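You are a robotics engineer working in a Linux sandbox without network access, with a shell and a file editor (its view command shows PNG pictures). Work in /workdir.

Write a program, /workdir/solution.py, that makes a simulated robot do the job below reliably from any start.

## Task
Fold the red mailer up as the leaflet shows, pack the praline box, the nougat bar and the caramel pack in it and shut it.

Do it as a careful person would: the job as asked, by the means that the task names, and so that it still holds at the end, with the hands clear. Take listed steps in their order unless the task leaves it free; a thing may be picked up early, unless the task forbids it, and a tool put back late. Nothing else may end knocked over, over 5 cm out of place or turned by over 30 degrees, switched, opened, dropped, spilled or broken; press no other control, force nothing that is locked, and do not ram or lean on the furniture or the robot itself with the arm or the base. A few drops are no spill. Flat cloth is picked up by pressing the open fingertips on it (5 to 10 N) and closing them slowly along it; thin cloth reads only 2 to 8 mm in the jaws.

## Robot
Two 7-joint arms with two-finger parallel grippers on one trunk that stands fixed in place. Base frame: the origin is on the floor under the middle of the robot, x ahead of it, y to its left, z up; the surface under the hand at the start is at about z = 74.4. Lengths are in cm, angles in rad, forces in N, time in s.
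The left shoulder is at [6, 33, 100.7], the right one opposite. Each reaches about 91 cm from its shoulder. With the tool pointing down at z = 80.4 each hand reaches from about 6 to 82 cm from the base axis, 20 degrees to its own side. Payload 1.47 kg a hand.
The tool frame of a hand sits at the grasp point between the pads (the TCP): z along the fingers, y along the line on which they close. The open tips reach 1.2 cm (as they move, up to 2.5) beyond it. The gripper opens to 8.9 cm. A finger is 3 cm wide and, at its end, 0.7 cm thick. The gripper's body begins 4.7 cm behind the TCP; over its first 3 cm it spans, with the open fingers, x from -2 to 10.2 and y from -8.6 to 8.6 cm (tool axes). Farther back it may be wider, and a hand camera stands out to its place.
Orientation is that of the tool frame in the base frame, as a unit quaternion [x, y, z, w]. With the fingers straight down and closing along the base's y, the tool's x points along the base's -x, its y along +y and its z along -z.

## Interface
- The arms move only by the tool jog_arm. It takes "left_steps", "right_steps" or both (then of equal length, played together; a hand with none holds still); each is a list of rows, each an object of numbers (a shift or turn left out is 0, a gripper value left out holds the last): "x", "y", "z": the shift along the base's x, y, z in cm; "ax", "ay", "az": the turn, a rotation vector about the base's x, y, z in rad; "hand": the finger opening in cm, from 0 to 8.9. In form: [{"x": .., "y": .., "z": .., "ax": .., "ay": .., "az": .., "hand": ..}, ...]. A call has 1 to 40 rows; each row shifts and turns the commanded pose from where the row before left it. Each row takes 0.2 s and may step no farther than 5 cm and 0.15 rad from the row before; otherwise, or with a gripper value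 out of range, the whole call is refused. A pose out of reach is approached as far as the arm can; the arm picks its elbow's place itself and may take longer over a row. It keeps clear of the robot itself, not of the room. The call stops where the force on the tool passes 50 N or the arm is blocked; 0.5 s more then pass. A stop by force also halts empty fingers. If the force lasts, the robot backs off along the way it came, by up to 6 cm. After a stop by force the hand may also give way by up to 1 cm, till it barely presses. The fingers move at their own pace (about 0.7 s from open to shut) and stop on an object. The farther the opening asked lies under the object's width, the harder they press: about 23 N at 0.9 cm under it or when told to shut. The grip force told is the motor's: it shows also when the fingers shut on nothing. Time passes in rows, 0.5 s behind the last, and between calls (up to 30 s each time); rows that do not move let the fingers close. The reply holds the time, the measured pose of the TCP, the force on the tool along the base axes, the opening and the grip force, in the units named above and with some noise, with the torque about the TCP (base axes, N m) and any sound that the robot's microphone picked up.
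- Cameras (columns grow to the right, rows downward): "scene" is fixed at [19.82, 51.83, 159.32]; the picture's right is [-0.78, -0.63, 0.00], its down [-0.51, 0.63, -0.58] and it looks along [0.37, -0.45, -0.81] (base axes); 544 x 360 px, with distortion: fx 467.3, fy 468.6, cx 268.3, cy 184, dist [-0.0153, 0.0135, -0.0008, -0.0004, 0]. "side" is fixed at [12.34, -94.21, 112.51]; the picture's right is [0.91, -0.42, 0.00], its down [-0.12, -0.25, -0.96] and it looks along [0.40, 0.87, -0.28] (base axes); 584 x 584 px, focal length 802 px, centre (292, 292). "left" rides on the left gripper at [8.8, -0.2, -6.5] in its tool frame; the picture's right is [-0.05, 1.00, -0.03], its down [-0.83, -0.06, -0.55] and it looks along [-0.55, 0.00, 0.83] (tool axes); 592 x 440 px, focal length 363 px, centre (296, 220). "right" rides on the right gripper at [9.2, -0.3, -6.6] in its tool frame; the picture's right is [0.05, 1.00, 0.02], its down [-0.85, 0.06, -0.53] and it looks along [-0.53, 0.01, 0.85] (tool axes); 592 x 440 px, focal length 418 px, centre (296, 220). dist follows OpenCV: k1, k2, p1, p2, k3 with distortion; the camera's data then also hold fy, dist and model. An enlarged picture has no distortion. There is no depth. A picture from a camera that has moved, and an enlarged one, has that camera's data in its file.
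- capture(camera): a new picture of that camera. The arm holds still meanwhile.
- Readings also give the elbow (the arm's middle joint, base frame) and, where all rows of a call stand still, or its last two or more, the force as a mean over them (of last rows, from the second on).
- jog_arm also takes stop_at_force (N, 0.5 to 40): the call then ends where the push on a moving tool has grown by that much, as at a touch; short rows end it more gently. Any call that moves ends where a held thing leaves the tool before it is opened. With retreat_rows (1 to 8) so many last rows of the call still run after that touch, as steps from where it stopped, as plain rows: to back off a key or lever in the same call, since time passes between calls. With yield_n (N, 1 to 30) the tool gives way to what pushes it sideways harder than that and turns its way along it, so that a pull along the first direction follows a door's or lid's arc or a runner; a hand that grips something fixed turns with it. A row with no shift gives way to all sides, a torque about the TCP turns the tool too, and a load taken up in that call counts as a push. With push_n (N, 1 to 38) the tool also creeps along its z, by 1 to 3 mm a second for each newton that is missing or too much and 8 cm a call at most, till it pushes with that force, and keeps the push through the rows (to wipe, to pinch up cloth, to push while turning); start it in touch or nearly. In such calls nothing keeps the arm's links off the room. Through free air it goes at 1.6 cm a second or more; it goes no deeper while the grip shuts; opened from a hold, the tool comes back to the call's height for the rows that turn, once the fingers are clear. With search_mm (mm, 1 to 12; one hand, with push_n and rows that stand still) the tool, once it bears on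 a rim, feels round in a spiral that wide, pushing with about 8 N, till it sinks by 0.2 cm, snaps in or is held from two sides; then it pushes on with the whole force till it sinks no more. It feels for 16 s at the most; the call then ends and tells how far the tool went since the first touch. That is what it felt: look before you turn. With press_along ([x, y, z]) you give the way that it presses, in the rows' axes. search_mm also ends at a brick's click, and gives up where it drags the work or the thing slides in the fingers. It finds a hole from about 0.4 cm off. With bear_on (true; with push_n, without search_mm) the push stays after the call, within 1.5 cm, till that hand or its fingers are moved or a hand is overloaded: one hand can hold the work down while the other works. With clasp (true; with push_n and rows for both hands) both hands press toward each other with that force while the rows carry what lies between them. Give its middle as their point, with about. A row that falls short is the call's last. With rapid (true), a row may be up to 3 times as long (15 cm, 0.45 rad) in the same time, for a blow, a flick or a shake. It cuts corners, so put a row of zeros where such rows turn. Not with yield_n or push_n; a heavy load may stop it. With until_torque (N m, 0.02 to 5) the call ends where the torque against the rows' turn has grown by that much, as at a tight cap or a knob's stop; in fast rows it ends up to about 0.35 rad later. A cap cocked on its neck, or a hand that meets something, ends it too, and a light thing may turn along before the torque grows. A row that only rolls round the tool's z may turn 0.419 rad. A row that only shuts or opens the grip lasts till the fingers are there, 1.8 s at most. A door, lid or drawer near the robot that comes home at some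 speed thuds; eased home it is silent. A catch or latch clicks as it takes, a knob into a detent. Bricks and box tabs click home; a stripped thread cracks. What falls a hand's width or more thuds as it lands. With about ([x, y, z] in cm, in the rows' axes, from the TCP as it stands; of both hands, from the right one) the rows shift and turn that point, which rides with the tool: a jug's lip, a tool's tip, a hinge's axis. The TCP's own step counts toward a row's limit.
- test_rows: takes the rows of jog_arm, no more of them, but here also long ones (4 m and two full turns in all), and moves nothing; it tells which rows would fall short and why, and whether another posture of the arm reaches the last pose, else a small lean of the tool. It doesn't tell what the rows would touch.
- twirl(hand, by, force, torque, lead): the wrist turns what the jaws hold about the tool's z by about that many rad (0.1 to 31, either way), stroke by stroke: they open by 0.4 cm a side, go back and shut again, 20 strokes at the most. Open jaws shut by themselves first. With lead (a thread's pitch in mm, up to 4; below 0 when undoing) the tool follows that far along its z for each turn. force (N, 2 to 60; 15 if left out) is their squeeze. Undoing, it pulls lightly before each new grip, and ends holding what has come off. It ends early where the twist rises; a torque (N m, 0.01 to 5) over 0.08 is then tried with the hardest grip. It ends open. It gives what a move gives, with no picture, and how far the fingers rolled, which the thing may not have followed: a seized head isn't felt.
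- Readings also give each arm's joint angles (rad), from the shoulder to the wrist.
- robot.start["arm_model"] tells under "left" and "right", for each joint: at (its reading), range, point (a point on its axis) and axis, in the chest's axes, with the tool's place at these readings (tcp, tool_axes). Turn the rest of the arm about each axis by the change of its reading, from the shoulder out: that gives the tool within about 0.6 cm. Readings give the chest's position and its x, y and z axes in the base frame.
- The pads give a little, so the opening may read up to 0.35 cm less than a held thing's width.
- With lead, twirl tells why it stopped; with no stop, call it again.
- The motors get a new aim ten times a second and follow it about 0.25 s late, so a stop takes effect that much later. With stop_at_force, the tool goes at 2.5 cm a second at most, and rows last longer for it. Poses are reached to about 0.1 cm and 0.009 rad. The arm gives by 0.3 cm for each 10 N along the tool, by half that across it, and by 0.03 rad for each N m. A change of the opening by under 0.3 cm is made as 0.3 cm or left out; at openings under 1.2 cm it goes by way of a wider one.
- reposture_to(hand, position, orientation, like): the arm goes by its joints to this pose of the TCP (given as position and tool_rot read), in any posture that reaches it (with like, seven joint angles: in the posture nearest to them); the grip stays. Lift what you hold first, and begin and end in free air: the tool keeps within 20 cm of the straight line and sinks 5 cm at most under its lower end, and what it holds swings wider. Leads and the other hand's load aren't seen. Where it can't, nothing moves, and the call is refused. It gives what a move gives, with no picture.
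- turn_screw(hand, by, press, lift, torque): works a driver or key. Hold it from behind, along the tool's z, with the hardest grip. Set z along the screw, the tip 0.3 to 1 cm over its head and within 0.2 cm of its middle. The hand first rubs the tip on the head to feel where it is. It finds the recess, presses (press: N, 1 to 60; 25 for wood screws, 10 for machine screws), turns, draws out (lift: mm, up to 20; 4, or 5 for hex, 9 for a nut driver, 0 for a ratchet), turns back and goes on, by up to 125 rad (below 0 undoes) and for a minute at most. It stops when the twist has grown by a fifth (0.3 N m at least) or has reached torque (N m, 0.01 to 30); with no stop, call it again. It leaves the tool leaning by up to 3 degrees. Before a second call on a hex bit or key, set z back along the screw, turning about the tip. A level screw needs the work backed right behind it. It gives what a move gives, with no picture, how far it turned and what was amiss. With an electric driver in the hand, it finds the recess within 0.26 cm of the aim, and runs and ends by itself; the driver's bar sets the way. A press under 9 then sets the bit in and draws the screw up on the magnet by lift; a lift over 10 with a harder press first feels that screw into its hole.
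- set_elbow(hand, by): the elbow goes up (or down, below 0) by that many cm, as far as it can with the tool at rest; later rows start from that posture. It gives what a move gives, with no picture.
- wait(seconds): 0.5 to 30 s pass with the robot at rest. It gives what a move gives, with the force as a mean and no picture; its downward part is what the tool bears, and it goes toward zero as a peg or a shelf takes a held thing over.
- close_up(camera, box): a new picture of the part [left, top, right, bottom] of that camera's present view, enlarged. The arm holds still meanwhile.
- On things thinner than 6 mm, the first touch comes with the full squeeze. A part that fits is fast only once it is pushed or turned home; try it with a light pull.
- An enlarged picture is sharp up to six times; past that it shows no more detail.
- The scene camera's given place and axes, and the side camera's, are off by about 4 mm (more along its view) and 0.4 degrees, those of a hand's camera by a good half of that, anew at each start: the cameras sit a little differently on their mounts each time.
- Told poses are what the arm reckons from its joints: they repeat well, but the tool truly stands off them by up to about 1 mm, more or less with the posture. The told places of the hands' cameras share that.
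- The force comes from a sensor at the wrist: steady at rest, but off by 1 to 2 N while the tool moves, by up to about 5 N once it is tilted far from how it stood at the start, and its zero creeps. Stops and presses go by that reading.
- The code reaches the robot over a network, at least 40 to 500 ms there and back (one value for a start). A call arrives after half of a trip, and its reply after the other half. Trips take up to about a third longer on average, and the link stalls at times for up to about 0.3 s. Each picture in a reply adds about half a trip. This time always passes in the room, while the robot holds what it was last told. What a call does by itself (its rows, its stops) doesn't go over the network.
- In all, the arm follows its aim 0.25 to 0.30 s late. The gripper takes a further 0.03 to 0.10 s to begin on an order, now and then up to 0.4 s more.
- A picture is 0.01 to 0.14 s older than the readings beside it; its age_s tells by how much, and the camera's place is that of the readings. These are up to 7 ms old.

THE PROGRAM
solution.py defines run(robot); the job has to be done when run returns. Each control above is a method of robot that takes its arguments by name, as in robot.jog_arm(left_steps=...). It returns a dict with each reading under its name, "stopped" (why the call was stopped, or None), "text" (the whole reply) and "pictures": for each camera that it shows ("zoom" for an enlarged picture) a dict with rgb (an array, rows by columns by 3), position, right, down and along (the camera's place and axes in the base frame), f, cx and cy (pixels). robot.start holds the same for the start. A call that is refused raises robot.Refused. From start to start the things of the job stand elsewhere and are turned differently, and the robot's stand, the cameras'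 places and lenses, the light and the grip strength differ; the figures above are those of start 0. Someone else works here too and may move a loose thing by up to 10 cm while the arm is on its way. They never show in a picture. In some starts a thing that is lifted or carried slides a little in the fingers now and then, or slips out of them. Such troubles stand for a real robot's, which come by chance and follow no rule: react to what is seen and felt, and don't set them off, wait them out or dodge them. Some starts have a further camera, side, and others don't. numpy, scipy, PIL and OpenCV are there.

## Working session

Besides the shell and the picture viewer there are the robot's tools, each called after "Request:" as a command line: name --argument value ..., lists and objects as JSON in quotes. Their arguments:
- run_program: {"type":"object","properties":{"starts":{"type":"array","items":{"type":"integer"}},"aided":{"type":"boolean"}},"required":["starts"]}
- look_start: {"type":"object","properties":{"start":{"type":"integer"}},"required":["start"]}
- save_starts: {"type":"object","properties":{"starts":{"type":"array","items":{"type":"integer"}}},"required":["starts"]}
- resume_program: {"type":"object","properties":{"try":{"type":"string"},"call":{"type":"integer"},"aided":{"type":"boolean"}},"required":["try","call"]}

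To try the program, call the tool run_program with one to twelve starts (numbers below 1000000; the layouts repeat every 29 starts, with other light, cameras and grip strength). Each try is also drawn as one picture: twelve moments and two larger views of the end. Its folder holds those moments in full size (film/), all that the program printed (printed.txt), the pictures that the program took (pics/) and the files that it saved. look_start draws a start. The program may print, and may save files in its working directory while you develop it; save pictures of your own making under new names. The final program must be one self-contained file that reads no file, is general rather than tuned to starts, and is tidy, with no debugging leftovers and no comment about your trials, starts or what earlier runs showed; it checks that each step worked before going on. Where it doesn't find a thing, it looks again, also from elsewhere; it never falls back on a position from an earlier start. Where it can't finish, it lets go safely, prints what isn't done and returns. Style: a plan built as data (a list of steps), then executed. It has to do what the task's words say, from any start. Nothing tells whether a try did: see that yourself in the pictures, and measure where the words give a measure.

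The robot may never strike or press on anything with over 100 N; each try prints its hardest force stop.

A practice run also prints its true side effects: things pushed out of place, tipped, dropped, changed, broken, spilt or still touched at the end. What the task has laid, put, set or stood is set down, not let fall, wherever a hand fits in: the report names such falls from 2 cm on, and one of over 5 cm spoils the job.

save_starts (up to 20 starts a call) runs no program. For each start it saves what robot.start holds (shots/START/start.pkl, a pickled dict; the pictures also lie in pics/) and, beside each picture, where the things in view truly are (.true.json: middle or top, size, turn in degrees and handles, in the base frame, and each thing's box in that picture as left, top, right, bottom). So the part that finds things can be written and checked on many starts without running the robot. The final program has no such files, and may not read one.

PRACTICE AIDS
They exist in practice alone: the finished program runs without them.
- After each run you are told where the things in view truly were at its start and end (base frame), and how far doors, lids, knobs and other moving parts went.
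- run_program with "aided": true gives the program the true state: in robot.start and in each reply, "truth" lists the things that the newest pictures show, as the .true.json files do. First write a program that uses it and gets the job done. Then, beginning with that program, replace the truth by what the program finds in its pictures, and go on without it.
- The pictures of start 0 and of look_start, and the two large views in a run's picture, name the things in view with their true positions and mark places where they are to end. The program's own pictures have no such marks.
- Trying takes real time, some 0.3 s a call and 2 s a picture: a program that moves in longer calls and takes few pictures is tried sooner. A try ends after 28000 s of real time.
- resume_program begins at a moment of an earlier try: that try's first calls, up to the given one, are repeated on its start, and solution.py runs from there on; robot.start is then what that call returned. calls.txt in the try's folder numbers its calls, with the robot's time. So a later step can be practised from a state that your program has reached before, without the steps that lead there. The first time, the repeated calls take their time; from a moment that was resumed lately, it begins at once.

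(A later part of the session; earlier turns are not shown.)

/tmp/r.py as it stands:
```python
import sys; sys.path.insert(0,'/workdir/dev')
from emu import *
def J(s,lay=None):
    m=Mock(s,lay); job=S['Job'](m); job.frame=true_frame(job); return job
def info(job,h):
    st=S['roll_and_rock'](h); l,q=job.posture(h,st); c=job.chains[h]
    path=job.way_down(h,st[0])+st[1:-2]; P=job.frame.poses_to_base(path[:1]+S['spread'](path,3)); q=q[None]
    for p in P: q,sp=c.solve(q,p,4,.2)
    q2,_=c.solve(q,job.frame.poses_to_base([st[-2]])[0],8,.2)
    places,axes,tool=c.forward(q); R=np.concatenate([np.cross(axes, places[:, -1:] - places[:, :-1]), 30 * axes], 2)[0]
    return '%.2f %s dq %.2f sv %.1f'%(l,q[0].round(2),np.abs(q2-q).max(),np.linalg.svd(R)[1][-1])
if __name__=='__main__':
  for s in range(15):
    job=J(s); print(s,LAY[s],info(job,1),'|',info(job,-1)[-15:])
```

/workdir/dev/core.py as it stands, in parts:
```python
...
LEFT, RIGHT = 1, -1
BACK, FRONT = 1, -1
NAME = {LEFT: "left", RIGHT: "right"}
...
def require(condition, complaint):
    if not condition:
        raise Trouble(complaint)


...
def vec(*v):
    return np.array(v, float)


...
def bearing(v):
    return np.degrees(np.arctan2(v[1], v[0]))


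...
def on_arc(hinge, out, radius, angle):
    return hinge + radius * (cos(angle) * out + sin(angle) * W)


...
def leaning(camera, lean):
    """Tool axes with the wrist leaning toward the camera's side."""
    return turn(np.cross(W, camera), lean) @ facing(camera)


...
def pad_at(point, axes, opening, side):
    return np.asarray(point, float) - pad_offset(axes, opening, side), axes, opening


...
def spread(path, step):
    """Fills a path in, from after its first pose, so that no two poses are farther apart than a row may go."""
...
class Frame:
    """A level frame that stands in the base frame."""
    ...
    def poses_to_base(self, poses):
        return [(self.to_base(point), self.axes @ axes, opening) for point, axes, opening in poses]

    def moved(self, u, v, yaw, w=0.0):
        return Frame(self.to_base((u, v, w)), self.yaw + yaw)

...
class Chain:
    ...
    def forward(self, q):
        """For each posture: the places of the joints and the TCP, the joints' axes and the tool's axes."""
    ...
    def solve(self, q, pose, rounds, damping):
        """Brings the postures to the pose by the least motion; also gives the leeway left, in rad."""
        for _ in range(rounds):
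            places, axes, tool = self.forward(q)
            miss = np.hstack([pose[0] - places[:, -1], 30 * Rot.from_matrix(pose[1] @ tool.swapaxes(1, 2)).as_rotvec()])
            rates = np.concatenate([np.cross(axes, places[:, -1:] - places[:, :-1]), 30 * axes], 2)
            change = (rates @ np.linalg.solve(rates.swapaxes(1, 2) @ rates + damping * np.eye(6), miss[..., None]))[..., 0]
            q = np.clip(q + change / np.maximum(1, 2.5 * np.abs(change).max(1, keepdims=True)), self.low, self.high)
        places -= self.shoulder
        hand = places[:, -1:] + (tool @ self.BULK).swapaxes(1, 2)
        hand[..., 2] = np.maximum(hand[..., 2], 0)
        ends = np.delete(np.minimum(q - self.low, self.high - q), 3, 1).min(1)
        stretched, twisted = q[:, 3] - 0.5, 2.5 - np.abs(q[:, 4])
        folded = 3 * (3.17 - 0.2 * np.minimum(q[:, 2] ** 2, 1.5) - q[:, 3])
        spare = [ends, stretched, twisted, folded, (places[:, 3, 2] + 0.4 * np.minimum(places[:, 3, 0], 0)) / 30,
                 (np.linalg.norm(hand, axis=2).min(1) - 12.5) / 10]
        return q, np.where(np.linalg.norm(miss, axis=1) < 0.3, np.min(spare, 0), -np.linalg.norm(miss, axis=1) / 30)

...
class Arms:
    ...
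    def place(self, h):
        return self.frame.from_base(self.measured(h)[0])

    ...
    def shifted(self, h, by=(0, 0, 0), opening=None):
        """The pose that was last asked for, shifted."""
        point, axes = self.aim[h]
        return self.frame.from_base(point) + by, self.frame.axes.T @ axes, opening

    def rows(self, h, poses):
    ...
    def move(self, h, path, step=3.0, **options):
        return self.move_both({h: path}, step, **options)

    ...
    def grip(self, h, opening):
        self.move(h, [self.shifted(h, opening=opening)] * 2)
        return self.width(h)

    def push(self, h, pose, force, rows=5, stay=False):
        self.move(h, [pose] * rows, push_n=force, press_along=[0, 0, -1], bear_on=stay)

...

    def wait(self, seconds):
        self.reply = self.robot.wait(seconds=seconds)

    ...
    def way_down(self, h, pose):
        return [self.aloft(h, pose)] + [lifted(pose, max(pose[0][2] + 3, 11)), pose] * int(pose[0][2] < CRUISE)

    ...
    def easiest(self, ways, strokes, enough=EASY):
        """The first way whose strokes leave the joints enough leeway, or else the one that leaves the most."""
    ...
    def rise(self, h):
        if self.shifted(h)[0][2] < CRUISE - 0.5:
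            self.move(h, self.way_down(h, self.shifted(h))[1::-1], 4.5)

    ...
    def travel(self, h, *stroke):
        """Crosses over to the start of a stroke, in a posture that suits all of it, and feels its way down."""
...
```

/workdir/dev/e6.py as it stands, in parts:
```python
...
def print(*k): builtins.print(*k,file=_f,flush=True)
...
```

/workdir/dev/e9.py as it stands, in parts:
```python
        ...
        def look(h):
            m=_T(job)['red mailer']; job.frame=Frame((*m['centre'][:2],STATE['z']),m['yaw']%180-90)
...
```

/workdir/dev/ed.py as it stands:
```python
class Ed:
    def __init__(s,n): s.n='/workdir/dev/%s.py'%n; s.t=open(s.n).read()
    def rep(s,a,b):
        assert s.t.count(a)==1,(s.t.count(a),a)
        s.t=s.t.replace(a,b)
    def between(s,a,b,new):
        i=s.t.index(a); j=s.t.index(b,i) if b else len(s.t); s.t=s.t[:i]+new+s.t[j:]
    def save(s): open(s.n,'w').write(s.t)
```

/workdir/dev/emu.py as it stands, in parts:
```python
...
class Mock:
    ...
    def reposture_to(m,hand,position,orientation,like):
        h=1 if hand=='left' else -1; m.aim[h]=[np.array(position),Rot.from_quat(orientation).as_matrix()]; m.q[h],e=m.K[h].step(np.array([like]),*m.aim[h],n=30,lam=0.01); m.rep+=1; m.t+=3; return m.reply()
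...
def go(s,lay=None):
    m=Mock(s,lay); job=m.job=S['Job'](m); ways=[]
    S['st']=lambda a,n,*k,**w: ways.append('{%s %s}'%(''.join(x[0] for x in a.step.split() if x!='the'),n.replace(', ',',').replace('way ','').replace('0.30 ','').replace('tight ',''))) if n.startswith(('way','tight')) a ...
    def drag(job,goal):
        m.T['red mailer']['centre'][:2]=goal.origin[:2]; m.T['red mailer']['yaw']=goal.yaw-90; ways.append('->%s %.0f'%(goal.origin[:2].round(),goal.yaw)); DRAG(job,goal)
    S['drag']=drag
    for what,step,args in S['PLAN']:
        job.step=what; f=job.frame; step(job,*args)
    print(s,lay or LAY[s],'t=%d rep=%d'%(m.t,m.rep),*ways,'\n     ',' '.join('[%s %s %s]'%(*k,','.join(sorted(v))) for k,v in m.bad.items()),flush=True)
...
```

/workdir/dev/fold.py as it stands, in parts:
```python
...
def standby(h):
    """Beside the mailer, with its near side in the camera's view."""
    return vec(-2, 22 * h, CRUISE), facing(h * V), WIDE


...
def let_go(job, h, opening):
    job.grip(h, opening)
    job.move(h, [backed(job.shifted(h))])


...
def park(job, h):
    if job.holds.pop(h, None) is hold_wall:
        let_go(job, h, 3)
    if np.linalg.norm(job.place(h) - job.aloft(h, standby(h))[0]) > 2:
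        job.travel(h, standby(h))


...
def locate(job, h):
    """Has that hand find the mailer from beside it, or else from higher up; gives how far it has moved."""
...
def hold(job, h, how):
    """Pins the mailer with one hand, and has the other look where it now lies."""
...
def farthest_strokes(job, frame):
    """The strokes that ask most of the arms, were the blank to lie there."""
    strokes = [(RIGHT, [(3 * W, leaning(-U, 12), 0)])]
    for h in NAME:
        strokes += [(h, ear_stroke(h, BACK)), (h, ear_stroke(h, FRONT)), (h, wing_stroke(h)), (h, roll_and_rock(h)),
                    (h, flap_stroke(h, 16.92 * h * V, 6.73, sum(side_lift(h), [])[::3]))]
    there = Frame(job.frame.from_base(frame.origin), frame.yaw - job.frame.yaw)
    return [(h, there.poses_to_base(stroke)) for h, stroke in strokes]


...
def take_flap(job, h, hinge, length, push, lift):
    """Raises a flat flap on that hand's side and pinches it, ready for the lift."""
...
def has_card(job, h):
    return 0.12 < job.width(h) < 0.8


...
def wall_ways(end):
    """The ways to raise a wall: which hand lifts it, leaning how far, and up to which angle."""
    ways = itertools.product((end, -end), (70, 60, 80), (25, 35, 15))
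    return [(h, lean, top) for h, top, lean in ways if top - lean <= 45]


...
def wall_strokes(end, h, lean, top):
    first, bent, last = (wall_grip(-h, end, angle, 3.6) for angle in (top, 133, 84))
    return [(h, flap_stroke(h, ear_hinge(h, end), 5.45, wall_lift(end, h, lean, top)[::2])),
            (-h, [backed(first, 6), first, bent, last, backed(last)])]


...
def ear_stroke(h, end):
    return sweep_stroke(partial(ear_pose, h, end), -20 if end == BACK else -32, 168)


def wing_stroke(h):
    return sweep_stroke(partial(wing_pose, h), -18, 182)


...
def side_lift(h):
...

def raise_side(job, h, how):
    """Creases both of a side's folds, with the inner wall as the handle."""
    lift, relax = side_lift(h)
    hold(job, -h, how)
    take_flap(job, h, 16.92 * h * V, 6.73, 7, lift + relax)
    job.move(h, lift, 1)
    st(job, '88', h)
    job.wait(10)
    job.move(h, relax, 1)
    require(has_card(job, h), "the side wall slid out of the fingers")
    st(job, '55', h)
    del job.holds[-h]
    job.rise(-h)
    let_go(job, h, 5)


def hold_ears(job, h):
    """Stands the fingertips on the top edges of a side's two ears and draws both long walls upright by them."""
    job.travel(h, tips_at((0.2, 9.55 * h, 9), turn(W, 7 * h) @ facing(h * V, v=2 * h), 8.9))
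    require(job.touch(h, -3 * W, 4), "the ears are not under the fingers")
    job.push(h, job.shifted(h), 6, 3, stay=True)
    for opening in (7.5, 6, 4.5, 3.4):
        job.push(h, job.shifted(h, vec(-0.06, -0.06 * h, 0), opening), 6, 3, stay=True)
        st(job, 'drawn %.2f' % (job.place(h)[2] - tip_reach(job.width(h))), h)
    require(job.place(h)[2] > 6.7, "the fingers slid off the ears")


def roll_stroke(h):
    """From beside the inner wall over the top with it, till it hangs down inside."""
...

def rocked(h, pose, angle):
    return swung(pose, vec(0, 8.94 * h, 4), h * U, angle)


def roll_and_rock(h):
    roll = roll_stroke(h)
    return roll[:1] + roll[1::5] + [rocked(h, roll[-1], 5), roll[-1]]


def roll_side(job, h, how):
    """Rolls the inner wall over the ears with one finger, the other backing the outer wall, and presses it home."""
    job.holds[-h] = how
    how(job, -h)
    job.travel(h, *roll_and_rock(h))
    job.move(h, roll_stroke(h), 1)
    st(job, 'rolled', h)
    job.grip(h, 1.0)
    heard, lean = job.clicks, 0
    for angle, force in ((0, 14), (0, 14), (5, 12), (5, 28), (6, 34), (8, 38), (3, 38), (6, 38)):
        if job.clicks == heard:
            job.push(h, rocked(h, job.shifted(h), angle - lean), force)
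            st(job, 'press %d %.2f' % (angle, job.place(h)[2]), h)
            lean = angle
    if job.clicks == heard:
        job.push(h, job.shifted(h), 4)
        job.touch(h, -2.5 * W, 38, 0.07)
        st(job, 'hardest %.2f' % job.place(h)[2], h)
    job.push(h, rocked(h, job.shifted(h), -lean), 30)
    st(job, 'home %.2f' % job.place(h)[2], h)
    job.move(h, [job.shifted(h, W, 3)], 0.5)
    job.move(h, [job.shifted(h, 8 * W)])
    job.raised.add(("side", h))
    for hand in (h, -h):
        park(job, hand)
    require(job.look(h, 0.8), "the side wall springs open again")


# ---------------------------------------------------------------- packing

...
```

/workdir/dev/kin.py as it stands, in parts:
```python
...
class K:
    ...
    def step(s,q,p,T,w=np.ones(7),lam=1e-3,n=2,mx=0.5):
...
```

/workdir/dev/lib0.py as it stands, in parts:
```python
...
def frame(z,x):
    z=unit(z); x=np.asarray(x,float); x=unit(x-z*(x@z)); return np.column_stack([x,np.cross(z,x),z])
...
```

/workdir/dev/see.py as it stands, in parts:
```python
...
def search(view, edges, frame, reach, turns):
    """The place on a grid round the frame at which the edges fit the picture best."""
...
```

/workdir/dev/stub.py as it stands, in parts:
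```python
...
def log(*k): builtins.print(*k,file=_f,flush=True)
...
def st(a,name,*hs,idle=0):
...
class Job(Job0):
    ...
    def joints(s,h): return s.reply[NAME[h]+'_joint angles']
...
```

View /tmp/a.png

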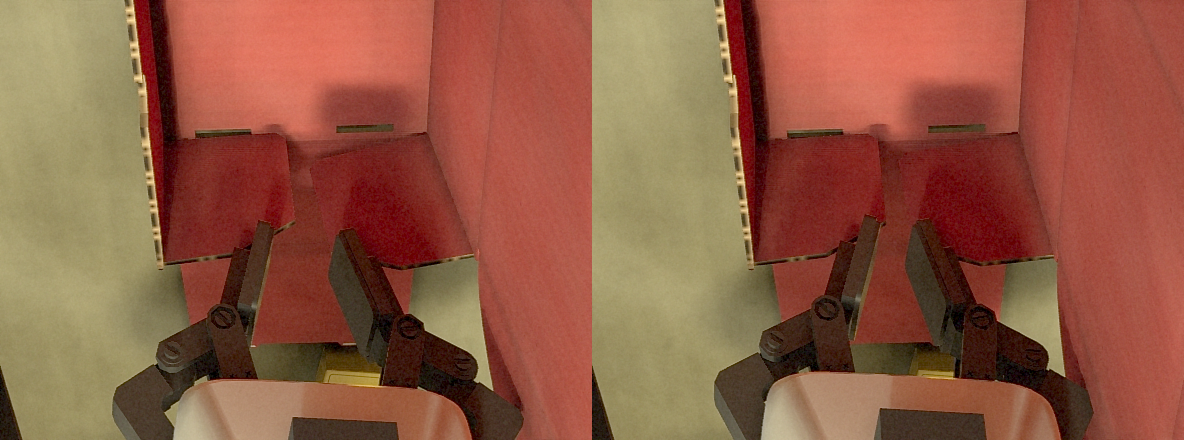

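```bash
cd /workdir && for f in runs/070*/log.txt runs/071*/log.txt; do awk -v f=$f '/^==/{s=$0} /look [a-z]+ 0\.[0-8]/{print substr(f,10,8), s, $2,$3}' $f; done | head -30
cp dev/core.py dev/old/core_071.py; cp dev/fold.py dev/old/fold_071.py
python3 - <<'E'
import sys; sys.path.insert(0,'dev')
from ed import Ed
e=Ed('core')
e.rep("np.minimum(q[:, 2] ** 2, 1.5) - q[:, 3])\n","np.minimum(q[:, 2] ** 2, 2.1) - q[:, 3])\n        singular = (np.linalg.svd(rates, compute_uv=False)[:, -1] - 2) / 15\n")
e.rep("[ends, stretched, twisted, folded, (places[:, 3, 2] + 0.4 * np.minimum(places[:, 3, 0], 0)) / 30,\n                 (np.linalg.norm(hand, axis=2).min(1) - 12.5) / 10]","[ends, stretched, twisted, folded, singular, (np.linalg.norm(hand, axis=2).min(1) - 12.5) / 10,\n                 (places[:, 3, 2] + 0.4 * np.minimum(places[:, 3, 0], 0)) / 30]")
e.rep('''    def wait(self, seconds):''','''    def lean_in(self, h, force):
        """Sinks in short steps till the hand presses with about that force, metered by the arm's own give."""
        for _ in range(4):
            if (missing := force - self.force(h)[2]) > 2:
                self.move(h, [self.shifted(h, -missing / 27 * W)] * 3, 0.2)

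    def wait(self, seconds):''')
e.save()
e=Ed('fold')
e.between('def raise_side(','def hold_ears','''def shifted_rolls(shift):
    return [(h, Frame(shift * U, 0).poses_to_base(roll_and_rock(h))) for h in NAME]


def raise_side(job, h, how):
    """Creases a side's folds, with the inner wall as the handle; a cramped arm then slides the box farther off."""
    lift, relax = side_lift(h)
    hold(job, -h, how)
    take_flap(job, h, 16.92 * h * V, 6.73, 7, lift + relax)
    job.move(h, lift, 1)
    st(job, '88', h)
    job.wait(10)
    job.move(h, relax, 1)
    require(has_card(job, h), "the side wall slid out of the fingers")
    st(job, '55', h)
    del job.holds[-h]
    job.rise(-h)
    if h == LEFT:
        shift = job.easiest((0, 2, 4, 6, 8), shifted_rolls)
        job.move(h, [job.shifted(h, shift * U)], 0.7)
        job.frame = job.frame.moved(shift, 0, 0)
    let_go(job, h, 5)
    st(job, 'left', h)


''')
e.rep("for opening in (7.5, 6, 4.5, 3.4):","for opening in DRAW:")
e.rep('def hold_ears(job, h):','DRAW = (7.5, 6, 4.5)\ndef hold_ears(job, h):')
e.between('def rocked(','def rocked(','''def second_roll_stroke(h):
    """For a side that has sprung open again: the outer finger sets it upright before the roll is finished."""
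    roll = roll_stroke(h)
    return [pad_at(on_arc(vec(1.6, 9.6 * h, 0), h * V, 6.4, t), roll[0][1], 8.9, h * V)
            for t in np.linspace(28, 88, 9)] + roll[13:]


''')
e.between('def roll_side(','# ---------------------------------------------------------------- packing','''def is_latched(job, h):
    for hand in (h, -h):
        park(job, hand)
    job.raised.add(("side", h))
    if not job.look(h, 0.8):
        job.raised.remove(("side", h))
    return ("side", h) in job.raised


def roll_side(job, h, how):
    """Rolls the inner wall over the ears with one finger, the other backing the outer wall, and presses it home."""
    again = ("inner wall", h) in job.raised
    if again and is_latched(job, h):
        return
    locate(job, -h)
    job.holds[-h] = how
    how(job, -h)
    stroke = second_roll_stroke(h) if again else roll_stroke(h)
    job.travel(h, stroke[0], *roll_and_rock(h)[1:])
    job.raised.add(("inner wall", h))
    job.move(h, stroke, 1)
    st(job, 'rolled', h)
    job.grip(h, 1.0)
    heard, lean = job.clicks, 0
    job.push(h, job.shifted(h), 14, 10)
    for angle, force in ((0, 12), (5, 28), (6, 35), (8, 39), (2, 40), (6, 43)):
        if job.clicks == heard:
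            job.move(h, [rocked(h, job.shifted(h), t) for t in np.linspace(0, angle - lean, 5)])
            job.lean_in(h, force)
            st(job, 'press %d %.2f' % (angle, job.place(h)[2]), h)
            lean = angle
    job.move(h, [rocked(h, job.shifted(h), t) for t in np.linspace(0, -lean, 5)])
    st(job, 'home %.2f' % job.place(h)[2], h)
    job.move(h, [job.shifted(h, 1.2 * W), job.shifted(h, 2.5 * W, 3)], 0.5)
    job.move(h, [job.shifted(h, 8 * W)])
    require(is_latched(job, h), "the side wall springs open again")


''')
e.rep('''    strokes = [(RIGHT, [(3 * W, leaning(-U, 12), 0)])]
''','''    strokes = [(RIGHT, [(3 * W, leaning(-U, 12), 0)]), (RIGHT, roll_and_rock(RIGHT))]
''')
e.rep(" (h, wing_stroke(h)), (h, roll_and_rock(h)),"," (h, wing_stroke(h)),")
e.save()
e=Ed('emu')
e.rep("and not (n[:3]=='way' and ('(' not in n or 'pack' in a.step) and '0.30' in n)","and not (n[:3]=='way' and ('(' not in n or 'pack' in a.step) and '0.30' in n and 'side' not in a.step)")
e.rep("job.step=what; f=job.frame; step(job,*args)","job.step=what; f=job.frame; step(job,*args); m.T['red mailer']['centre'][:2]=job.frame.origin[:2]")
e.save()
E
time dev/emu
```

```text
start30/ == bring it within reach 21 40 right 0.88
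start30/ == raise the back wall 89 206 right 0.79
start30/ == raise the back wall 89 206 right 0.79
start30/ == fold the right back ear in 130 307 right 0.70
start30/ == fold the right back ear in 130 307 right 0.74
start30/ == fold the right front ear in 147 357 right 0.82
start30/ == raise the right side wall 248 634 right 0.82
start30/ == raise the right side wall 248 634 right 0.84
start41/ == roll the left inner wall in 219 555 left 0.71
start41/ == roll the left inner wall in 256 642 left 0.67
0 (42.8, 3.3, 3) t=920 rep=62 {rfw 0.11 (-1,15,60)} {rfw right 0.10} {rbw (-1,25,60)} {rlsw 0} 
1 (34.1, 10.9, -30) t=1072 rep=77 {biwr 0.10 <Frame object at 0x7fc5c0d87a10>} ->[34. 10.] -8 ->[34. 10.] -8 ->[34. 10.] -8 {rfw -0.02 (-1,15,60)} {rfw right -0.02} {rbw 0.23 (-1,25,60)} {frbei right 0.12} {flbei left 0.10} {rlsw 6} 
2 (40.9, 18.4, 0) t=931 rep=64 {rfw 0.25 (-1,15,60)} {rbw (1,35,60)} {rlsw 2} 
3 (49.6, 13, 12) t=939 rep=64 {rfw 0.25 (-1,25,60)} {rbw 0.22 (1,35,70)} {rlsw 2} 
4 (56.7, 24.1, -47) t=990 rep=69 {biwr 0.28 <Frame object at 0x7fc5c0ddcdd0>} ->[49. 16.] -0 {biwr right 0.14} {rfw (-1,35,60)} {rbw 0.24 (1,25,70)} {rlsw 0} {ppb 0.29 (8,12,1,1)} {pnb 0.25 (None,20,0,1)} 
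5 (44.7, 23.1, -15) t=946 rep=65 {rfw (1,25,70)} {rbw (1,25,70)} {rlsw 0} {ppb 0.21 (None,12,0,-1)} 
6 (44.1, 17.1, 0) t=930 rep=64 {rfw (-1,25,70)} {rbw 0.27 (1,15,60)} {rlsw 0} 
7 (48.7, 26.7, 8) t=944 rep=64 {rfw 0.23 (-1,35,60)} {rbw 0.26 (1,35,80)} {rlsw 0.25 0} {ppb 0.20 (None,12,0,-1)} {pnb 0.21 (8,10,1,-1)} {pcp 0.20 (8,20,1,-1)} 
8 (51.7, 10.4, -3) t=937 rep=64 {rfw 0.26 (-1,25,60)} {rbw 0.24 (1,25,60)} {rlsw 0} {ppb 0.24 (None,12,1,1)} 
9 (43.8, 24.8, 19) t=983 rep=69 {biwr 0.28 <Frame object at 0x7fa12f5d2810>} ->[45. 18.] 0 {rfw (-1,15,60)} {rbw 0.29 (1,15,60)} {rlsw 0} {ppb 0.29 (18,12,0,-1)} 
10 (37.6, 21.8, 3) t=932 rep=64 {rfw 0.24 (-1,25,60)} {rbw (1,15,60)} {rlsw 6} {ppb 0.23 (None,12,0,-1)} {pnb 0.21 (None,20,0,1)} 
11 (47.9, 18.8, -3) t=934 rep=64 {rfw 0.27 (-1,15,60)} {rbw (1,25,70)} {rlsw 0} {ppb 0.21 (None,12,1,1)} {pnb 0.22 (None,10,0,1)} 
12 (34.3, 18.2, 3) t=983 rep=69 {biwr 0.16 <Frame object at 0x7fa12f5fb050>} ->[36. 18.] 0 {rfw 0.15 (-1,15,60)} {rfw right 0.15} {rbw (1,35,60)} {rlsw 8} 
      [fold left front ear  L j4]
13 (52, 21.2, -2) t=942 rep=64 {rfw 0.24 (-1,35,60)} {rbw 0.28 (1,25,70)} {rlsw 0} {ppb 0.22 (None,12,1,1)} {pnb 0.26 (8,20,0,1)} {pcp 0.23 (8,20,1,-1)} 
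14 (36.1, 13.7, -22) t=1000 rep=70 {biwr 0.16 <Frame object at 0x7fa12f5f90d0>} ->[37. 11.] -11 {rfw 0.10 (1,15,60)} {rfw left 0.10} {rbw 0.22 (-1,25,60)} {rlsw 4} 
      [raise front wall L j4]
real	2m34.012s
user	4m11.021s
sys	0m0.215s
```

```bash
cd /workdir && grep -l "would meet" runs/*/log.txt runs/*/printed.txt; grep -l "test_rows" runs/*/solution.py; cat dev/feas.py | head -20; for f in $(grep -l "test_rows" runs/*/solution.py); do d=$(dirname $f); wc -l $d/log.txt $d/printed.txt; done
```

```text
runs/054_start1/log.txt
runs/054_start10/log.txt
runs/054_start12/log.txt
runs/055_start8/log.txt
runs/071_start39/log.txt
runs/010_start12/printed.txt
runs/011_start0/printed.txt
runs/012_start0/printed.txt
runs/055_start8/printed.txt
runs/048_start0/solution.py
import sys; sys.path.insert(0,'/workdir/dev')
from kin import *
A=arms(0); rng=np.random.default_rng(0)
def pts(a,b,n): return a[:,None]+(b-a)[:,None]*np.linspace(0,1,n)[:,None]
def clear(k,q):
    x,R,P,_=k.fk(q); tool=pts(x-6*R[:,:,2],x-27*R[:,:,2],4); tool=np.concatenate([tool,P[:,4:5]],1)
    col=pts(P[:,0],P[:,0]-[0,0,27],5); up=pts(P[:,0],P[:,3],5)
    return np.linalg.norm(tool[:,:,None]-np.concatenate([col,up],1)[:,None],axis=3).min((1,2))
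def margin(k,q):
    m=np.minimum(q-k.rng[:,0],k.rng[:,1]-q).min(1)
    return np.minimum(np.minimum(m,q[:,3]-0.6),(clear(k,q)-13.5)/15)
def study(k,path,N=150):
    q=rng.uniform(k.rng[:,0],k.rng[:,1],(N,7))*0.9; q[:,1]*=0.5;q[:,3]=2.2
    q,e=k.step(q,*path[0],n=30,lam=0.02); q=q[e<0.1]
    if not len(q): return q,np.zeros(0)
    q0=q.copy(); m=margin(k,q)
    for p,t in path[1:]:
        q,e=k.step(q,p,t,n=4,lam=0.004); m=np.minimum(m,np.where(e>0.15,-1,margin(k,q)))
    return q0,m
if __name__=='__main__':
   0 runs/048_start0/log.txt
  31 runs/048_start0/printed.txt
  31 total
```

```bash
cd /workdir && grep -h "would meet" runs/055_start8/printed.txt | cut -c1-170 | head -20; grep -h -A1 "would meet" runs/054*/log.txt | cut -c1-200 | head -8; sed -n '/^def run(robot)/,$p' runs/055_start8/solution.py | tail -25
```

```text
  5 [-0.74 -0.18  1.05  2.95  0.64  0.    2.85] ["w 1 (row 1: the arm would meet the robot's body; short by 0.0 cm and 0.087 rad)"]
  5 [-0.32 -0.3   0.77  3.03  0.57  0.07  3.06] ["w 1 (row 1: the arm would meet the robot's body; short by 0.0 cm and 0.087 rad)"]
   ! 52 jog_arm ["right hand out of reach, approached as far as the arm can: row 9 (row 9: the arm would meet the robot's body; short by 0.6 cm and 0.105 rad)"]
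  TROUBLE a pose is out of reach l F[-0.5 -0.4  0.4] w8.64 r F[-0.9 -0.7  3. ] w0.33 [0.1 0.2 0.4] 0/1 FW=97 LFE=35 LOW=-3
--
   ! 213 jog_arm ["left hand out of reach, approached as far as the arm can: row 1 (row 1: the arm would meet the robot's body; short by 0.0 cm and 0.035 rad)"]
  press 4.70 l F[ 1.   0.5 -0.3] w1.08 [-0.1  0.2  0.5] 0/2 LIW=120 LWT=58
   ! 214 jog_arm ["left hand out of reach, approached as far as the arm can: row 1 (row 1: the arm would meet the robot's body; short by 0.0 cm and 0.0 rad)", 'stops so far: 1', "stopped in row 1 (lef
  TROUBLE stopped in row 1 (left hand): the arm was blocked (arm near the robot's body); the commanded pose is now the measured one l F[ 0.1 -0.2 -0.6] w1.08 r F[-0.8 -0.4  5.6] w3.44 [-0.1  0.1  0.5]
--
        builtins.print('STOP',job.step,repr(e)[:200]); log('' if isinstance(e,Trouble) else traceback.format_exc()[-900:],job.joints(1),job.joints(-1))
        for c in('side','scene'):
            try: robot.capture(camera=c)
            except Exception: pass
    pickle.dump(job.pics,open('pics.pkl','wb'))
def run(robot):
    job=Job(robot); job.frame=Frame((0,0,74),0)
    def go(h,q,up=9):
        p,_,t=job.chains[h].forward(np.array([q])); p=p[0,-1]; t=t[0]
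        q2,_=job.chains[h].solve(np.array([q]),(p+up*W,t),20,0.2)
        job.reply=job.robot.reposture_to(hand=NAME[h],position=(p+up*W).tolist(),like=q2[0].tolist(),orientation=Rot.from_matrix(t).as_quat().tolist()); job.aim[h]=job.measured(h)
        job.move(h,[(job.frame.from_base(p)+0.7*W,t,1.0)]); print(h,np.array(job.joints(h)))
    def rock():
        for r in (5,-5,-5,5):
            try: job.move(1,[swung(job.shifted(1),job.shifted(1)[0],U,r)]*3)
            except Trouble as e: print(e)
            print(' ',r,np.array(job.joints(1)),[l[60:150] for l in job.reply['text'].split('\n') if 'reach' in l])
    for L,R in (([-0.826, -0.134, 1.093, 2.964, 0.492, -0.051, 2.95],[0.967, 0.478, -0.019, 1.874, 0.04, 0.749, 2.578]),([-0.326, -0.258, 0.782, 3.037, 0.581, 0.026, 3.044],None)):
        try:
            go(1,L); rock()
        except Exception as e: print(repr(e))
    for k in range(12):
        try: job.move(1,[job.shifted(1,(-0.7,0.1,0))])
        except Trouble as e: print(e,job.joints(1)); break
    print(job.joints(1))
```

```bash
cd /workdir && cat > dev/e10.py <<'E'
def run(robot):
    global st
    st=lambda *k,**w:None
    job=Job(robot); rng=np.random.default_rng(int(abs(robot.start['left_position'][0])*1000)); out=[]
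    job.frame=Frame((45,-40,74.3),0); job.travel(RIGHT,standby(RIGHT)); h=LEFT; c=job.chains[h]
    while len(out)<70:
        job.frame=Frame((rng.uniform(32,44),rng.uniform(8,26),74.3),rng.uniform(-30,20))
        way=wall_ways(FRONT)[rng.integers(12)]
        stroke=[roll_and_rock(h),roll_and_rock(h),ear_stroke(h,FRONT),dict(wall_strokes(FRONT,*way))[h],ear_stroke(h,BACK)][kind:=rng.integers(5)]
        path=job.way_down(h,stroke[0])+list(stroke[1:]); P=job.frame.poses_to_base(path[:1]+spread(path,2.5))[:41]
        outward = c.axes[0, 2] * np.radians(bearing(P[0][0] - c.shoulder)); sw=rng.uniform(-1.8,1.8)
        q,sp=c.solve(np.array([(outward-sw,rng.uniform(-1,1),sw,1.7,0,1.2,rng.uniform(-2.5,2.5))]),P[0],30,4)
        if sp[0]<0.05: continue
        Q=[]
        for p in P:
            q,sp=c.solve(q,p,4,.2); Q.append(q[0])
        Q=np.array(Q)
        if Q[:,3].max()<2.6: continue
        try: job.reply=robot.reposture_to(hand='left',position=P[0][0].tolist(),like=Q[0].tolist(),orientation=Rot.from_matrix(P[0][1]).as_quat().tolist())
        except robot.Refused as e: out.append(dict(Q=Q,kind=kind,refused=str(e))); continue
        job.aim[h]=P[0][:2]
        try: r=robot.test_rows(left_steps=job.rows(h,P[1:]))
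        except robot.Refused as e: log(e); continue
        out.append(dict(Q=Q,kind=kind,text=r['text'],real=job.joints(h),keys=list(r)))
    pickle.dump(out,open('probe.pkl','wb'))
E
dev/mk e10.py
```

```text
(no output)
```

Request:
run_program --starts '[8,37]' --aided true

```text
start 8: the program ran to its end; ended at 267 s after 142 calls; force stops 0; side effects: none; picture: runs/073_start8/film.png
truly, at the start (base frame, cm): red mailer middle [51.7, 10.4, 74.6], turned -93.0 degrees; praline box middle [38.9, -9.1, 75.2], turned -106.0 degrees; red mailer inside top [52.1, 10.4, 74.7], turned -93.0 degrees; nougat bar middle [50.5, -26.7, 75.2], turned -151.0 degrees; caramel pack middle [65.0, -13.4, 75.3], turned 83.0 degrees; red mailer front wall middle [42.3, 10.8, 74.6], turned to 0.0 degrees (shut 90.0, open 0.0); red mailer left front ear middle [43.0, 22.4, 74.6], turned to -0.0 degrees (shut 90.0, open 0.0); red mailer right inner wall middle [50.7, -9.9, 74.6], turned to 0.0 degrees (shut 90.0, open 0.0); red mailer right front ear middle [41.9, -0.8, 74.6], turned to -0.0 degrees (shut 90.0, open 0.0); red mailer left outer wall middle [52.2, 23.2, 74.6], turned to -0.0 degrees (shut 90.0, open 0.0); red mailer right wall top middle [50.9, -6.2, 74.6], turned to 0.0 degrees (shut 90.0, open 0.0); red mailer right outer wall middle [51.1, -2.4, 74.6], turned to -0.0 degrees (shut 90.0, open 0.0); red mailer back wall middle [61.0, 10.0, 74.6], turned to -0.0 degrees (shut 90.0, open 0.0); red mailer left wall top middle [52.4, 27.0, 74.6], turned to 0.0 degrees (shut 90.0, open 0.0); red mailer left back ear middle [61.4, 21.6, 74.6], turned to 0.0 degrees (shut 90.0, open 0.0); red mailer left inner wall middle [52.6, 30.7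, 74.6], turned to 0.0 degrees (shut 90.0, open 0.0)
truly, at the end (base frame, cm): red mailer middle [51.7, 10.4, 74.6], turned -93.0 degrees; praline box middle [38.9, -9.1, 75.2], turned -106.0 degrees; red mailer inside top [52.1, 10.4, 74.7], turned -93.0 degrees; nougat bar middle [50.5, -26.7, 75.2], turned -151.0 degrees; caramel pack middle [65.0, -13.4, 75.3], turned 83.0 degrees; blue t-shirt middle [59.5, -53.4, 76.6], its own corners (two of the hem, then the upper outer ends) [[54.4, -55.7, 74.7], [59.9, -52.8, 74.6], [62.7, -59.5, 74.5], [55.1, -41.8, 74.6]], the middle of its top edge [64.0, -49.9, 74.6], 22% lying open; gingerbread roof plank middle [43.6, 52.5, 74.8], turned -16.0 degrees; gingerbread roof plank middle [38.7, 58.3, 74.8], turned -7.0 degrees; red mailer left front ear middle [43.0, 22.4, 74.6], turned to -0.0 degrees (shut 90.0, open 0.0); gingerbread roof plank middle [51.6, 54.2, 74.8], turned 2.0 degrees; red mailer left inner wall middle [52.6, 30.7, 74.6], turned to 0.0 degrees (shut 90.0, open 0.0); red mailer left wall top middle [52.4, 27.0, 74.6], turned to 0.0 degrees (shut 90.0, open 0.0); folded blue t-shirt middle [52.1, -91.3, 77.5], turned -89.0 degrees; red mailer left outer wall middle [52.2, 23.2, 74.6], turned to -0.0 degrees (shut 90.0, open 0.0); gingerbread roof plank middle [57.8, 54.2, 74.8], turned -2.0 degrees; folded blue t-shirt middle [53.2, -90.9, 75.4], turned -92.0 degrees
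truly, parts that move: red mailer front wall turns from 90 (shut) to 0 (open) degrees: 0 at the start, 0 to 0 on the way, 0 at the end; red mailer left front ear turns from 90 (shut) to 0 (open) degrees: -0 at the start, -0 to -0 on the way, -0 at the end; red mailer right inner wall turns from 90 (shut) to 0 (open) degrees: 0 at the start, 0 to 0 on the way, 0 at the end; red mailer right front ear turns from 90 (shut) to 0 (open) degrees: -0 at the start, -0 to -0 on the way, -0 at the end; red mailer left outer wall turns from 90 (shut) to 0 (open) degrees: -0 at the start, -0 to -0 on the way, -0 at the end; red mailer right wall top turns from 90 (shut) to 0 (open) degrees: 0 at the start, 0 to 0 on the way, 0 at the end; red mailer right outer wall turns from 90 (shut) to 0 (open) degrees: -0 at the start, -0 to -0 on the way, -0 at the end; red mailer back wall turns from 90 (shut) to 0 (open) degrees: -0 at the start, -0 to -0 on the way, -0 at the end

start 37: the program ran to its end; ended at 260 s after 142 calls; force stops 0; side effects: none; picture: runs/073_start37/film.png
truly, at the start (base frame, cm): red mailer middle [51.7, 10.4, 74.6], turned -93.0 degrees; praline box middle [38.9, -9.1, 75.2], turned -106.0 degrees; red mailer inside top [52.1, 10.4, 74.7], turned -93.0 degrees; nougat bar middle [50.5, -26.7, 75.2], turned -151.0 degrees; caramel pack middle [65.0, -13.4, 75.3], turned 83.0 degrees; red mailer left front ear middle [43.0, 22.4, 74.6], turned to -0.0 degrees (shut 90.0, open 0.0); red mailer front wall middle [42.3, 10.8, 74.6], turned to 0.0 degrees (shut 90.0, open 0.0); red mailer left outer wall middle [52.2, 23.2, 74.6], turned to -0.0 degrees (shut 90.0, open 0.0); red mailer left wall top middle [52.4, 27.0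, 74.6], turned to 0.0 degrees (shut 90.0, open 0.0); red mailer left inner wall middle [52.6, 30.7, 74.6], turned to 0.0 degrees (shut 90.0, open 0.0); red mailer right inner wall middle [50.7, -9.9, 74.6], turned to 0.0 degrees (shut 90.0, open 0.0); red mailer right front ear middle [41.9, -0.8, 74.6], turned to -0.0 degrees (shut 90.0, open 0.0); red mailer left back ear middle [61.4, 21.6, 74.6], turned to 0.0 degrees (shut 90.0, open 0.0); red mailer back wall middle [61.0, 10.0, 74.6], turned to -0.0 degrees (shut 90.0, open 0.0); red mailer right wall top middle [50.9, -6.2, 74.6], turned to 0.0 degrees (shut 90.0, open 0.0); red mailer right outer wall middle [51.1, -2.4, 74.6], turned to -0.0 degrees (shut 90.0, open 0.0)
truly, at the end (base frame, cm): red mailer middle [51.7, 10.4, 74.6], turned -93.0 degrees; praline box middle [38.9, -9.1, 75.2], turned -106.0 degrees; red mailer inside top [52.1, 10.4, 74.7], turned -93.0 degrees; nougat bar middle [50.5, -26.7, 75.2], turned -151.0 degrees; caramel pack middle [65.0, -13.4, 75.3], turned 83.0 degrees; red mailer left wall top middle [52.4, 27.0, 74.6], turned to 0.0 degrees (shut 90.0, open 0.0); red mailer left inner wall middle [52.6, 30.7, 74.6], turned to 0.0 degrees (shut 90.0, open 0.0); red mailer left front ear middle [43.0, 22.4, 74.6], turned to -0.0 degrees (shut 90.0, open 0.0); red mailer left outer wall middle [52.2, 23.2, 74.6], turned to -0.0 degrees (shut 90.0, open 0.0); blue t-shirt middle [59.5, -53.4, 76.6], its own corners (two of the hem, then the upper outer ends) [[54.4, -55.7, 74.7], [59.9, -52.8, 74.6], [62.7, -59.5, 74.5], [55.1, -41.8, 74.6]], the middle of its top edge [64.0, -49.9, 74.6], 22% lying open; red mailer left back ear middle [61.4, 21.6, 74.6], turned to 0.0 degrees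 (shut 90.0, open 0.0); red mailer front wall middle [42.3, 10.8, 74.6], turned to 0.0 degrees (shut 90.0, open 0.0); gingerbread roof plank middle [43.6, 52.5, 74.8], turned -16.0 degrees; red mailer back wall middle [61.0, 10.0, 74.6], turned to -0.0 degrees (shut 90.0, open 0.0); gingerbread roof plank middle [51.6, 54.2, 74.8], turned 2.0 degrees; red mailer left lid wing middle [70.7, 20.3, 74.6], turned to 0.0 degrees (shut 90.0, open 0.0)
truly, parts that move: red mailer left front ear turns from 90 (shut) to 0 (open) degrees: -0 at the start, -0 to -0 on the way, -0 at the end; red mailer front wall turns from 90 (shut) to 0 (open) degrees: 0 at the start, 0 to 0 on the way, 0 at the end; red mailer left outer wall turns from 90 (shut) to 0 (open) degrees: -0 at the start, -0 to -0 on the way, -0 at the end; red mailer left wall top turns from 90 (shut) to 0 (open) degrees: 0 at the start, 0 to 0 on the way, 0 at the end; red mailer left inner wall turns from 90 (shut) to 0 (open) degrees: 0 at the start, 0 to 0 on the way, 0 at the end; red mailer right inner wall turns from 90 (shut) to 0 (open) degrees: 0 at the start, 0 to 0 on the way, 0 at the end; red mailer right front ear turns from 90 (shut) to 0 (open) degrees: -0 at the start, -0 to -0 on the way, -0 at the end; red mailer left back ear turns from 90 (shut) to 0 (open) degrees: 0 at the start, 0 to 0 on the way, 0 at the end
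```

```bash
cd /workdir && cat > /tmp/p.py <<'E'
import pickle,glob,re,numpy as np,sys
np.set_printoptions(precision=2,suppress=True,linewidth=200)
D=sum([pickle.load(open(f,'rb')) for f in glob.glob('runs/073*/probe.pkl')],[])
print(len(D),sum('refused' in d for d in D)); T=[d for d in D if 'text' in d]
print(T[0]['keys']); print([d['text'] for d in T if 'body' in d['text']][0][:700]); print(min((d['text'] for d in T),key=len))
print('other posture',sum(np.abs(d['real']-d['Q'][0]).max()>0.15 for d in T),'body',sum('body' in d['text'] for d in T))
E
python3 /tmp/p.py
```

```text
140 1
['stopped', 'text', 'every row is in reach', 'truth', 'pictures']
left hand would fall short: row 12, 13, 18, 19, 20 (row 12: the arm would meet the robot's body; short by 1.1 cm and 0.0 rad; another posture of the arm reaches the last pose)
every row is in reach
other posture 0 body 10
```

```bash
cd /workdir && cat >> /tmp/p.py <<'E'
import matplotlib; matplotlib.use('Agg')
E
python3 -c "import matplotlib" ; cat > /tmp/p2.py <<'E'
import sys; sys.path.insert(0,'/workdir/dev')
exec(open('/tmp/r.py').read().split("if __name__")[0]); import re,cv2
c=J(8).chains[1]
T=[d for d in sum([pickle.load(open(f,'rb')) for f in glob.glob('/workdir/runs/073*/probe.pkl')],[]) if 'text' in d]
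ok=[];seen=set()
for d in T:
    m=re.search(r'\(row (\d+): ([^;]*)',d['text']); n=int(m[1]) if m else 99
    ok+=list(d['Q'][:n])
    if m and 'body' in m[2] and d['Q'][n].tobytes() not in seen:
        seen.add(d['Q'][n].tobytes()); P,_,t=c.forward(d['Q'][n:n+1]); print(d['kind'],d['Q'][n-1][1:4],d['Q'][n],'elbow',P[0,3].round(),'wrist',P[0,4].round(),d['text'].split('short by')[1][:8])
ok=np.array(ok); print(len(ok),len(set(d['Q'].tobytes() for d in T)))
for a in np.arange(-2.2,2.2,.25):
    s=ok[(ok[:,2]>=a)&(ok[:,2]<a+.25)]
    if len(s): print('%.2f'%a,len(s),s[s[:,3].argmax()])
E=c.forward(ok)[0][:,3]; print(E[np.argsort(np.hypot(E[:,0]+15,E[:,1]))[:40:5]].round().tolist()); print(c.forward(np.array([[-1.082, -1.105, 1.389, 2.787, 1.415, 1.014, 2.393]]))[0][0].round().tolist())
E
python3 /tmp/p2.py
```

```text
3 [1.29 1.83 2.95] [-2.14  1.26  1.71  2.96 -1.29  1.22  0.74] elbow [ -5.  59. 110.] wrist [ 24.  40. 102.]  1.1 cm 
0 [-1.6   0.96  2.91] [-1.05 -1.61  1.02  2.94  1.16  1.5   2.62] elbow [ -5.   5. 102.] wrist [ 22.  27. 111.]  0.6 cm 
3 [-0.88 -0.8   3.16] [ 0.86 -0.68 -0.9   3.16 -0.91  0.53  1.04] elbow [ -1.  48. 126.] wrist [ 19.  32. 102.]  2.0 cm 
3 [1.48 1.43 2.91] [-2.44  1.5   1.33  2.99 -1.36  1.08  0.02] elbow [-13.  56. 102.] wrist [20. 44. 96.]  0.4 cm 
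1 [-0.8   0.95  2.96] [-0.53 -0.7   1.05  2.97  0.92  0.55  3.05] elbow [ -6.  21. 125.] wrist [ 22.  23. 104.]  2.3 cm 
3 [-0.55  0.84  3.16] [-0.1  -0.65  0.69  3.16  1.14  0.6  -0.21] elbow [ -8.  28. 126.] wrist [ 17.  26. 102.]  0.4 cm 
1 [-0.99  1.48  2.77] [-0.79 -0.98  1.5   2.79  1.33  0.8   2.99] elbow [ -7.  12. 117.] wrist [ 24.  17. 102.]  0.6 cm 
3 [-0.18 -1.84  3.16] [ 1.96 -0.67 -2.19  3.16  0.01 -1.21 -0.17] elbow [ 18.  50. 122.] wrist [16. 31. 92.]  0.6 cm 
2 [-1.33 -0.17  2.82] [ 0.22 -1.36 -0.18  2.9  -0.08  1.66  2.09] elbow [-21.  40. 112.] wrist [ 13.  35. 120.]  2.2 cm 
3 [ 1.03 -1.88  3.05] [ 1.9   1.1  -1.91  3.16  1.67  1.38 -1.17] elbow [  3.   7. 116.] wrist [ 19.  35. 102.]  0.6 cm 
4396 139
-2.20 86 [ 2.45  1.01 -2.19  3.09  0.91  1.15  0.97]
-1.95 80 [ 1.32 -0.18 -1.84  3.16 -0.57 -0.72  0.28]
-1.70 68 [ 0.73 -1.09 -1.6   3.16 -1.24  0.75  0.45]
-1.45 75 [ 0.75 -0.54 -1.2   3.16 -0.53  0.09  0.4 ]
-1.20 151 [ 0.63 -0.41 -1.02  3.16 -0.59 -0.18  0.54]
-0.95 321 [ 0.5  -0.88 -0.73  3.16 -0.57  0.73  2.14]
-0.70 439 [ 0.49 -1.01 -0.68  3.16 -0.52  0.87  2.14]
-0.45 217 [ 0.4  -1.04 -0.35  3.16 -0.24  1.07  2.18]
-0.20 297 [ 0.06 -1.06 -0.13  3.16  0.07  1.02  1.62]
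0.05 353 [-0.71 -0.64  0.25  3.16  0.85  0.84 -1.08]
0.30 301 [ 0.26 -0.81  0.36  3.16  0.51  0.73  0.4 ]
0.55 336 [-0.38 -1.02  0.58  3.16  0.72  1.01 -0.41]
0.80 271 [-0.13 -0.55  0.84  3.16  1.07  0.53 -0.05]
1.05 335 [-1.04  0.85  1.16  3.16  0.23 -1.04 -0.42]
1.30 339 [-1.35  0.66  1.48  3.16  0.31 -0.63 -0.38]
1.55 157 [-1.45  0.57  1.73  3.16  0.47 -0.5  -0.28]
1.80 171 [-1.66  0.48  1.99  3.11  0.58 -0.26 -0.27]
2.05 131 [-1.87  0.39  2.22  3.05  0.66 -0.04 -0.26]
[[-10.0, 10.0, 109.0], [-6.0, 6.0, 105.0], [-8.0, 9.0, 111.0], [-12.0, 11.0, 110.0], [-6.0, 8.0, 112.0], [-5.0, 7.0, 110.0], [-8.0, 10.0, 114.0], [-12.0, 12.0, 112.0]]
[[6.0, 33.0, 101.0], [6.0, 33.0, 101.0], [-6.0, 10.0, 114.0], [-2.0, 8.0, 115.0], [28.0, 24.0, 105.0], [28.0, 24.0, 105.0], [36.0, 29.0, 96.0], [39.0, 29.0, 82.0]]Traceback (most recent call last):
  File "<string>", line 1, in <module>
    import matplotlib
ModuleNotFoundError: No module named 'matplotlib'
```

```bash
cd /workdir && sed -i 's/^    if m and .body/    if 0 and m and "body/; s/"body'"'"' in/"body" in/; /^for a in np.arange/,$d' /tmp/p2.py && cat >> /tmp/p2.py <<'E'
s=ok[(ok[:,2]>0.9)&(ok[:,1]<-0.6)&(ok[:,3]>2.74)]; P=c.forward(s)[0]
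seen=[]
for q,p in sorted(zip(s.tolist(),P),key=lambda x:x[0][3]):
    q=np.array(q)
    if all(np.abs(q-x).max()>0.45 for x in seen): seen.append(q); print(q,p[3].round(),p[4].round())
E
python3 /tmp/p2.py
```

```text
4396 139
[-1.35 -0.79  1.37  2.74  1.12  1.23  0.93] [  7.  12. 122.] [ 31.  30. 105.]
[-1.25 -1.01  1.46  2.74  1.51  1.04  1.76] [  3.   8. 117.] [ 30.  26. 103.]
[-0.93 -0.86  1.03  2.74  1.    0.92  2.39] [ -3.  14. 122.] [ 28.  26. 111.]
[-0.69 -0.94  1.06  2.75  1.02  1.28  0.83] [ -8.  15. 120.] [ 25.  20. 111.]
[-0.75 -1.02  1.41  2.75  1.22  0.87  3.05] [ -8.  13. 117.] [ 24.  16. 104.]
[-1.06 -0.71  1.49  2.78  1.27  0.57  2.35] [  1.  14. 123.] [ 28.  22. 102.]
[-0.25 -0.84  1.    2.82  1.01  0.98  1.86] [-12.  24. 122.] [ 20.  16. 110.]
[-1.13 -1.43  1.06  2.85  1.24  1.43  2.21] [ -2.   5. 107.] [ 25.  27. 111.]
[-1.37 -1.26  0.93  2.85  0.82  1.54  0.61] [  5.   6. 113.] [ 25.  35. 113.]
[-0.6  -0.62  0.98  2.91  0.82  0.88  1.39] [ -4.  21. 126.] [ 24.  25. 105.]
[-0.5  -0.8   0.95  2.96  0.85  0.67  3.05] [ -9.  20. 123.] [ 22.  24. 107.]
```

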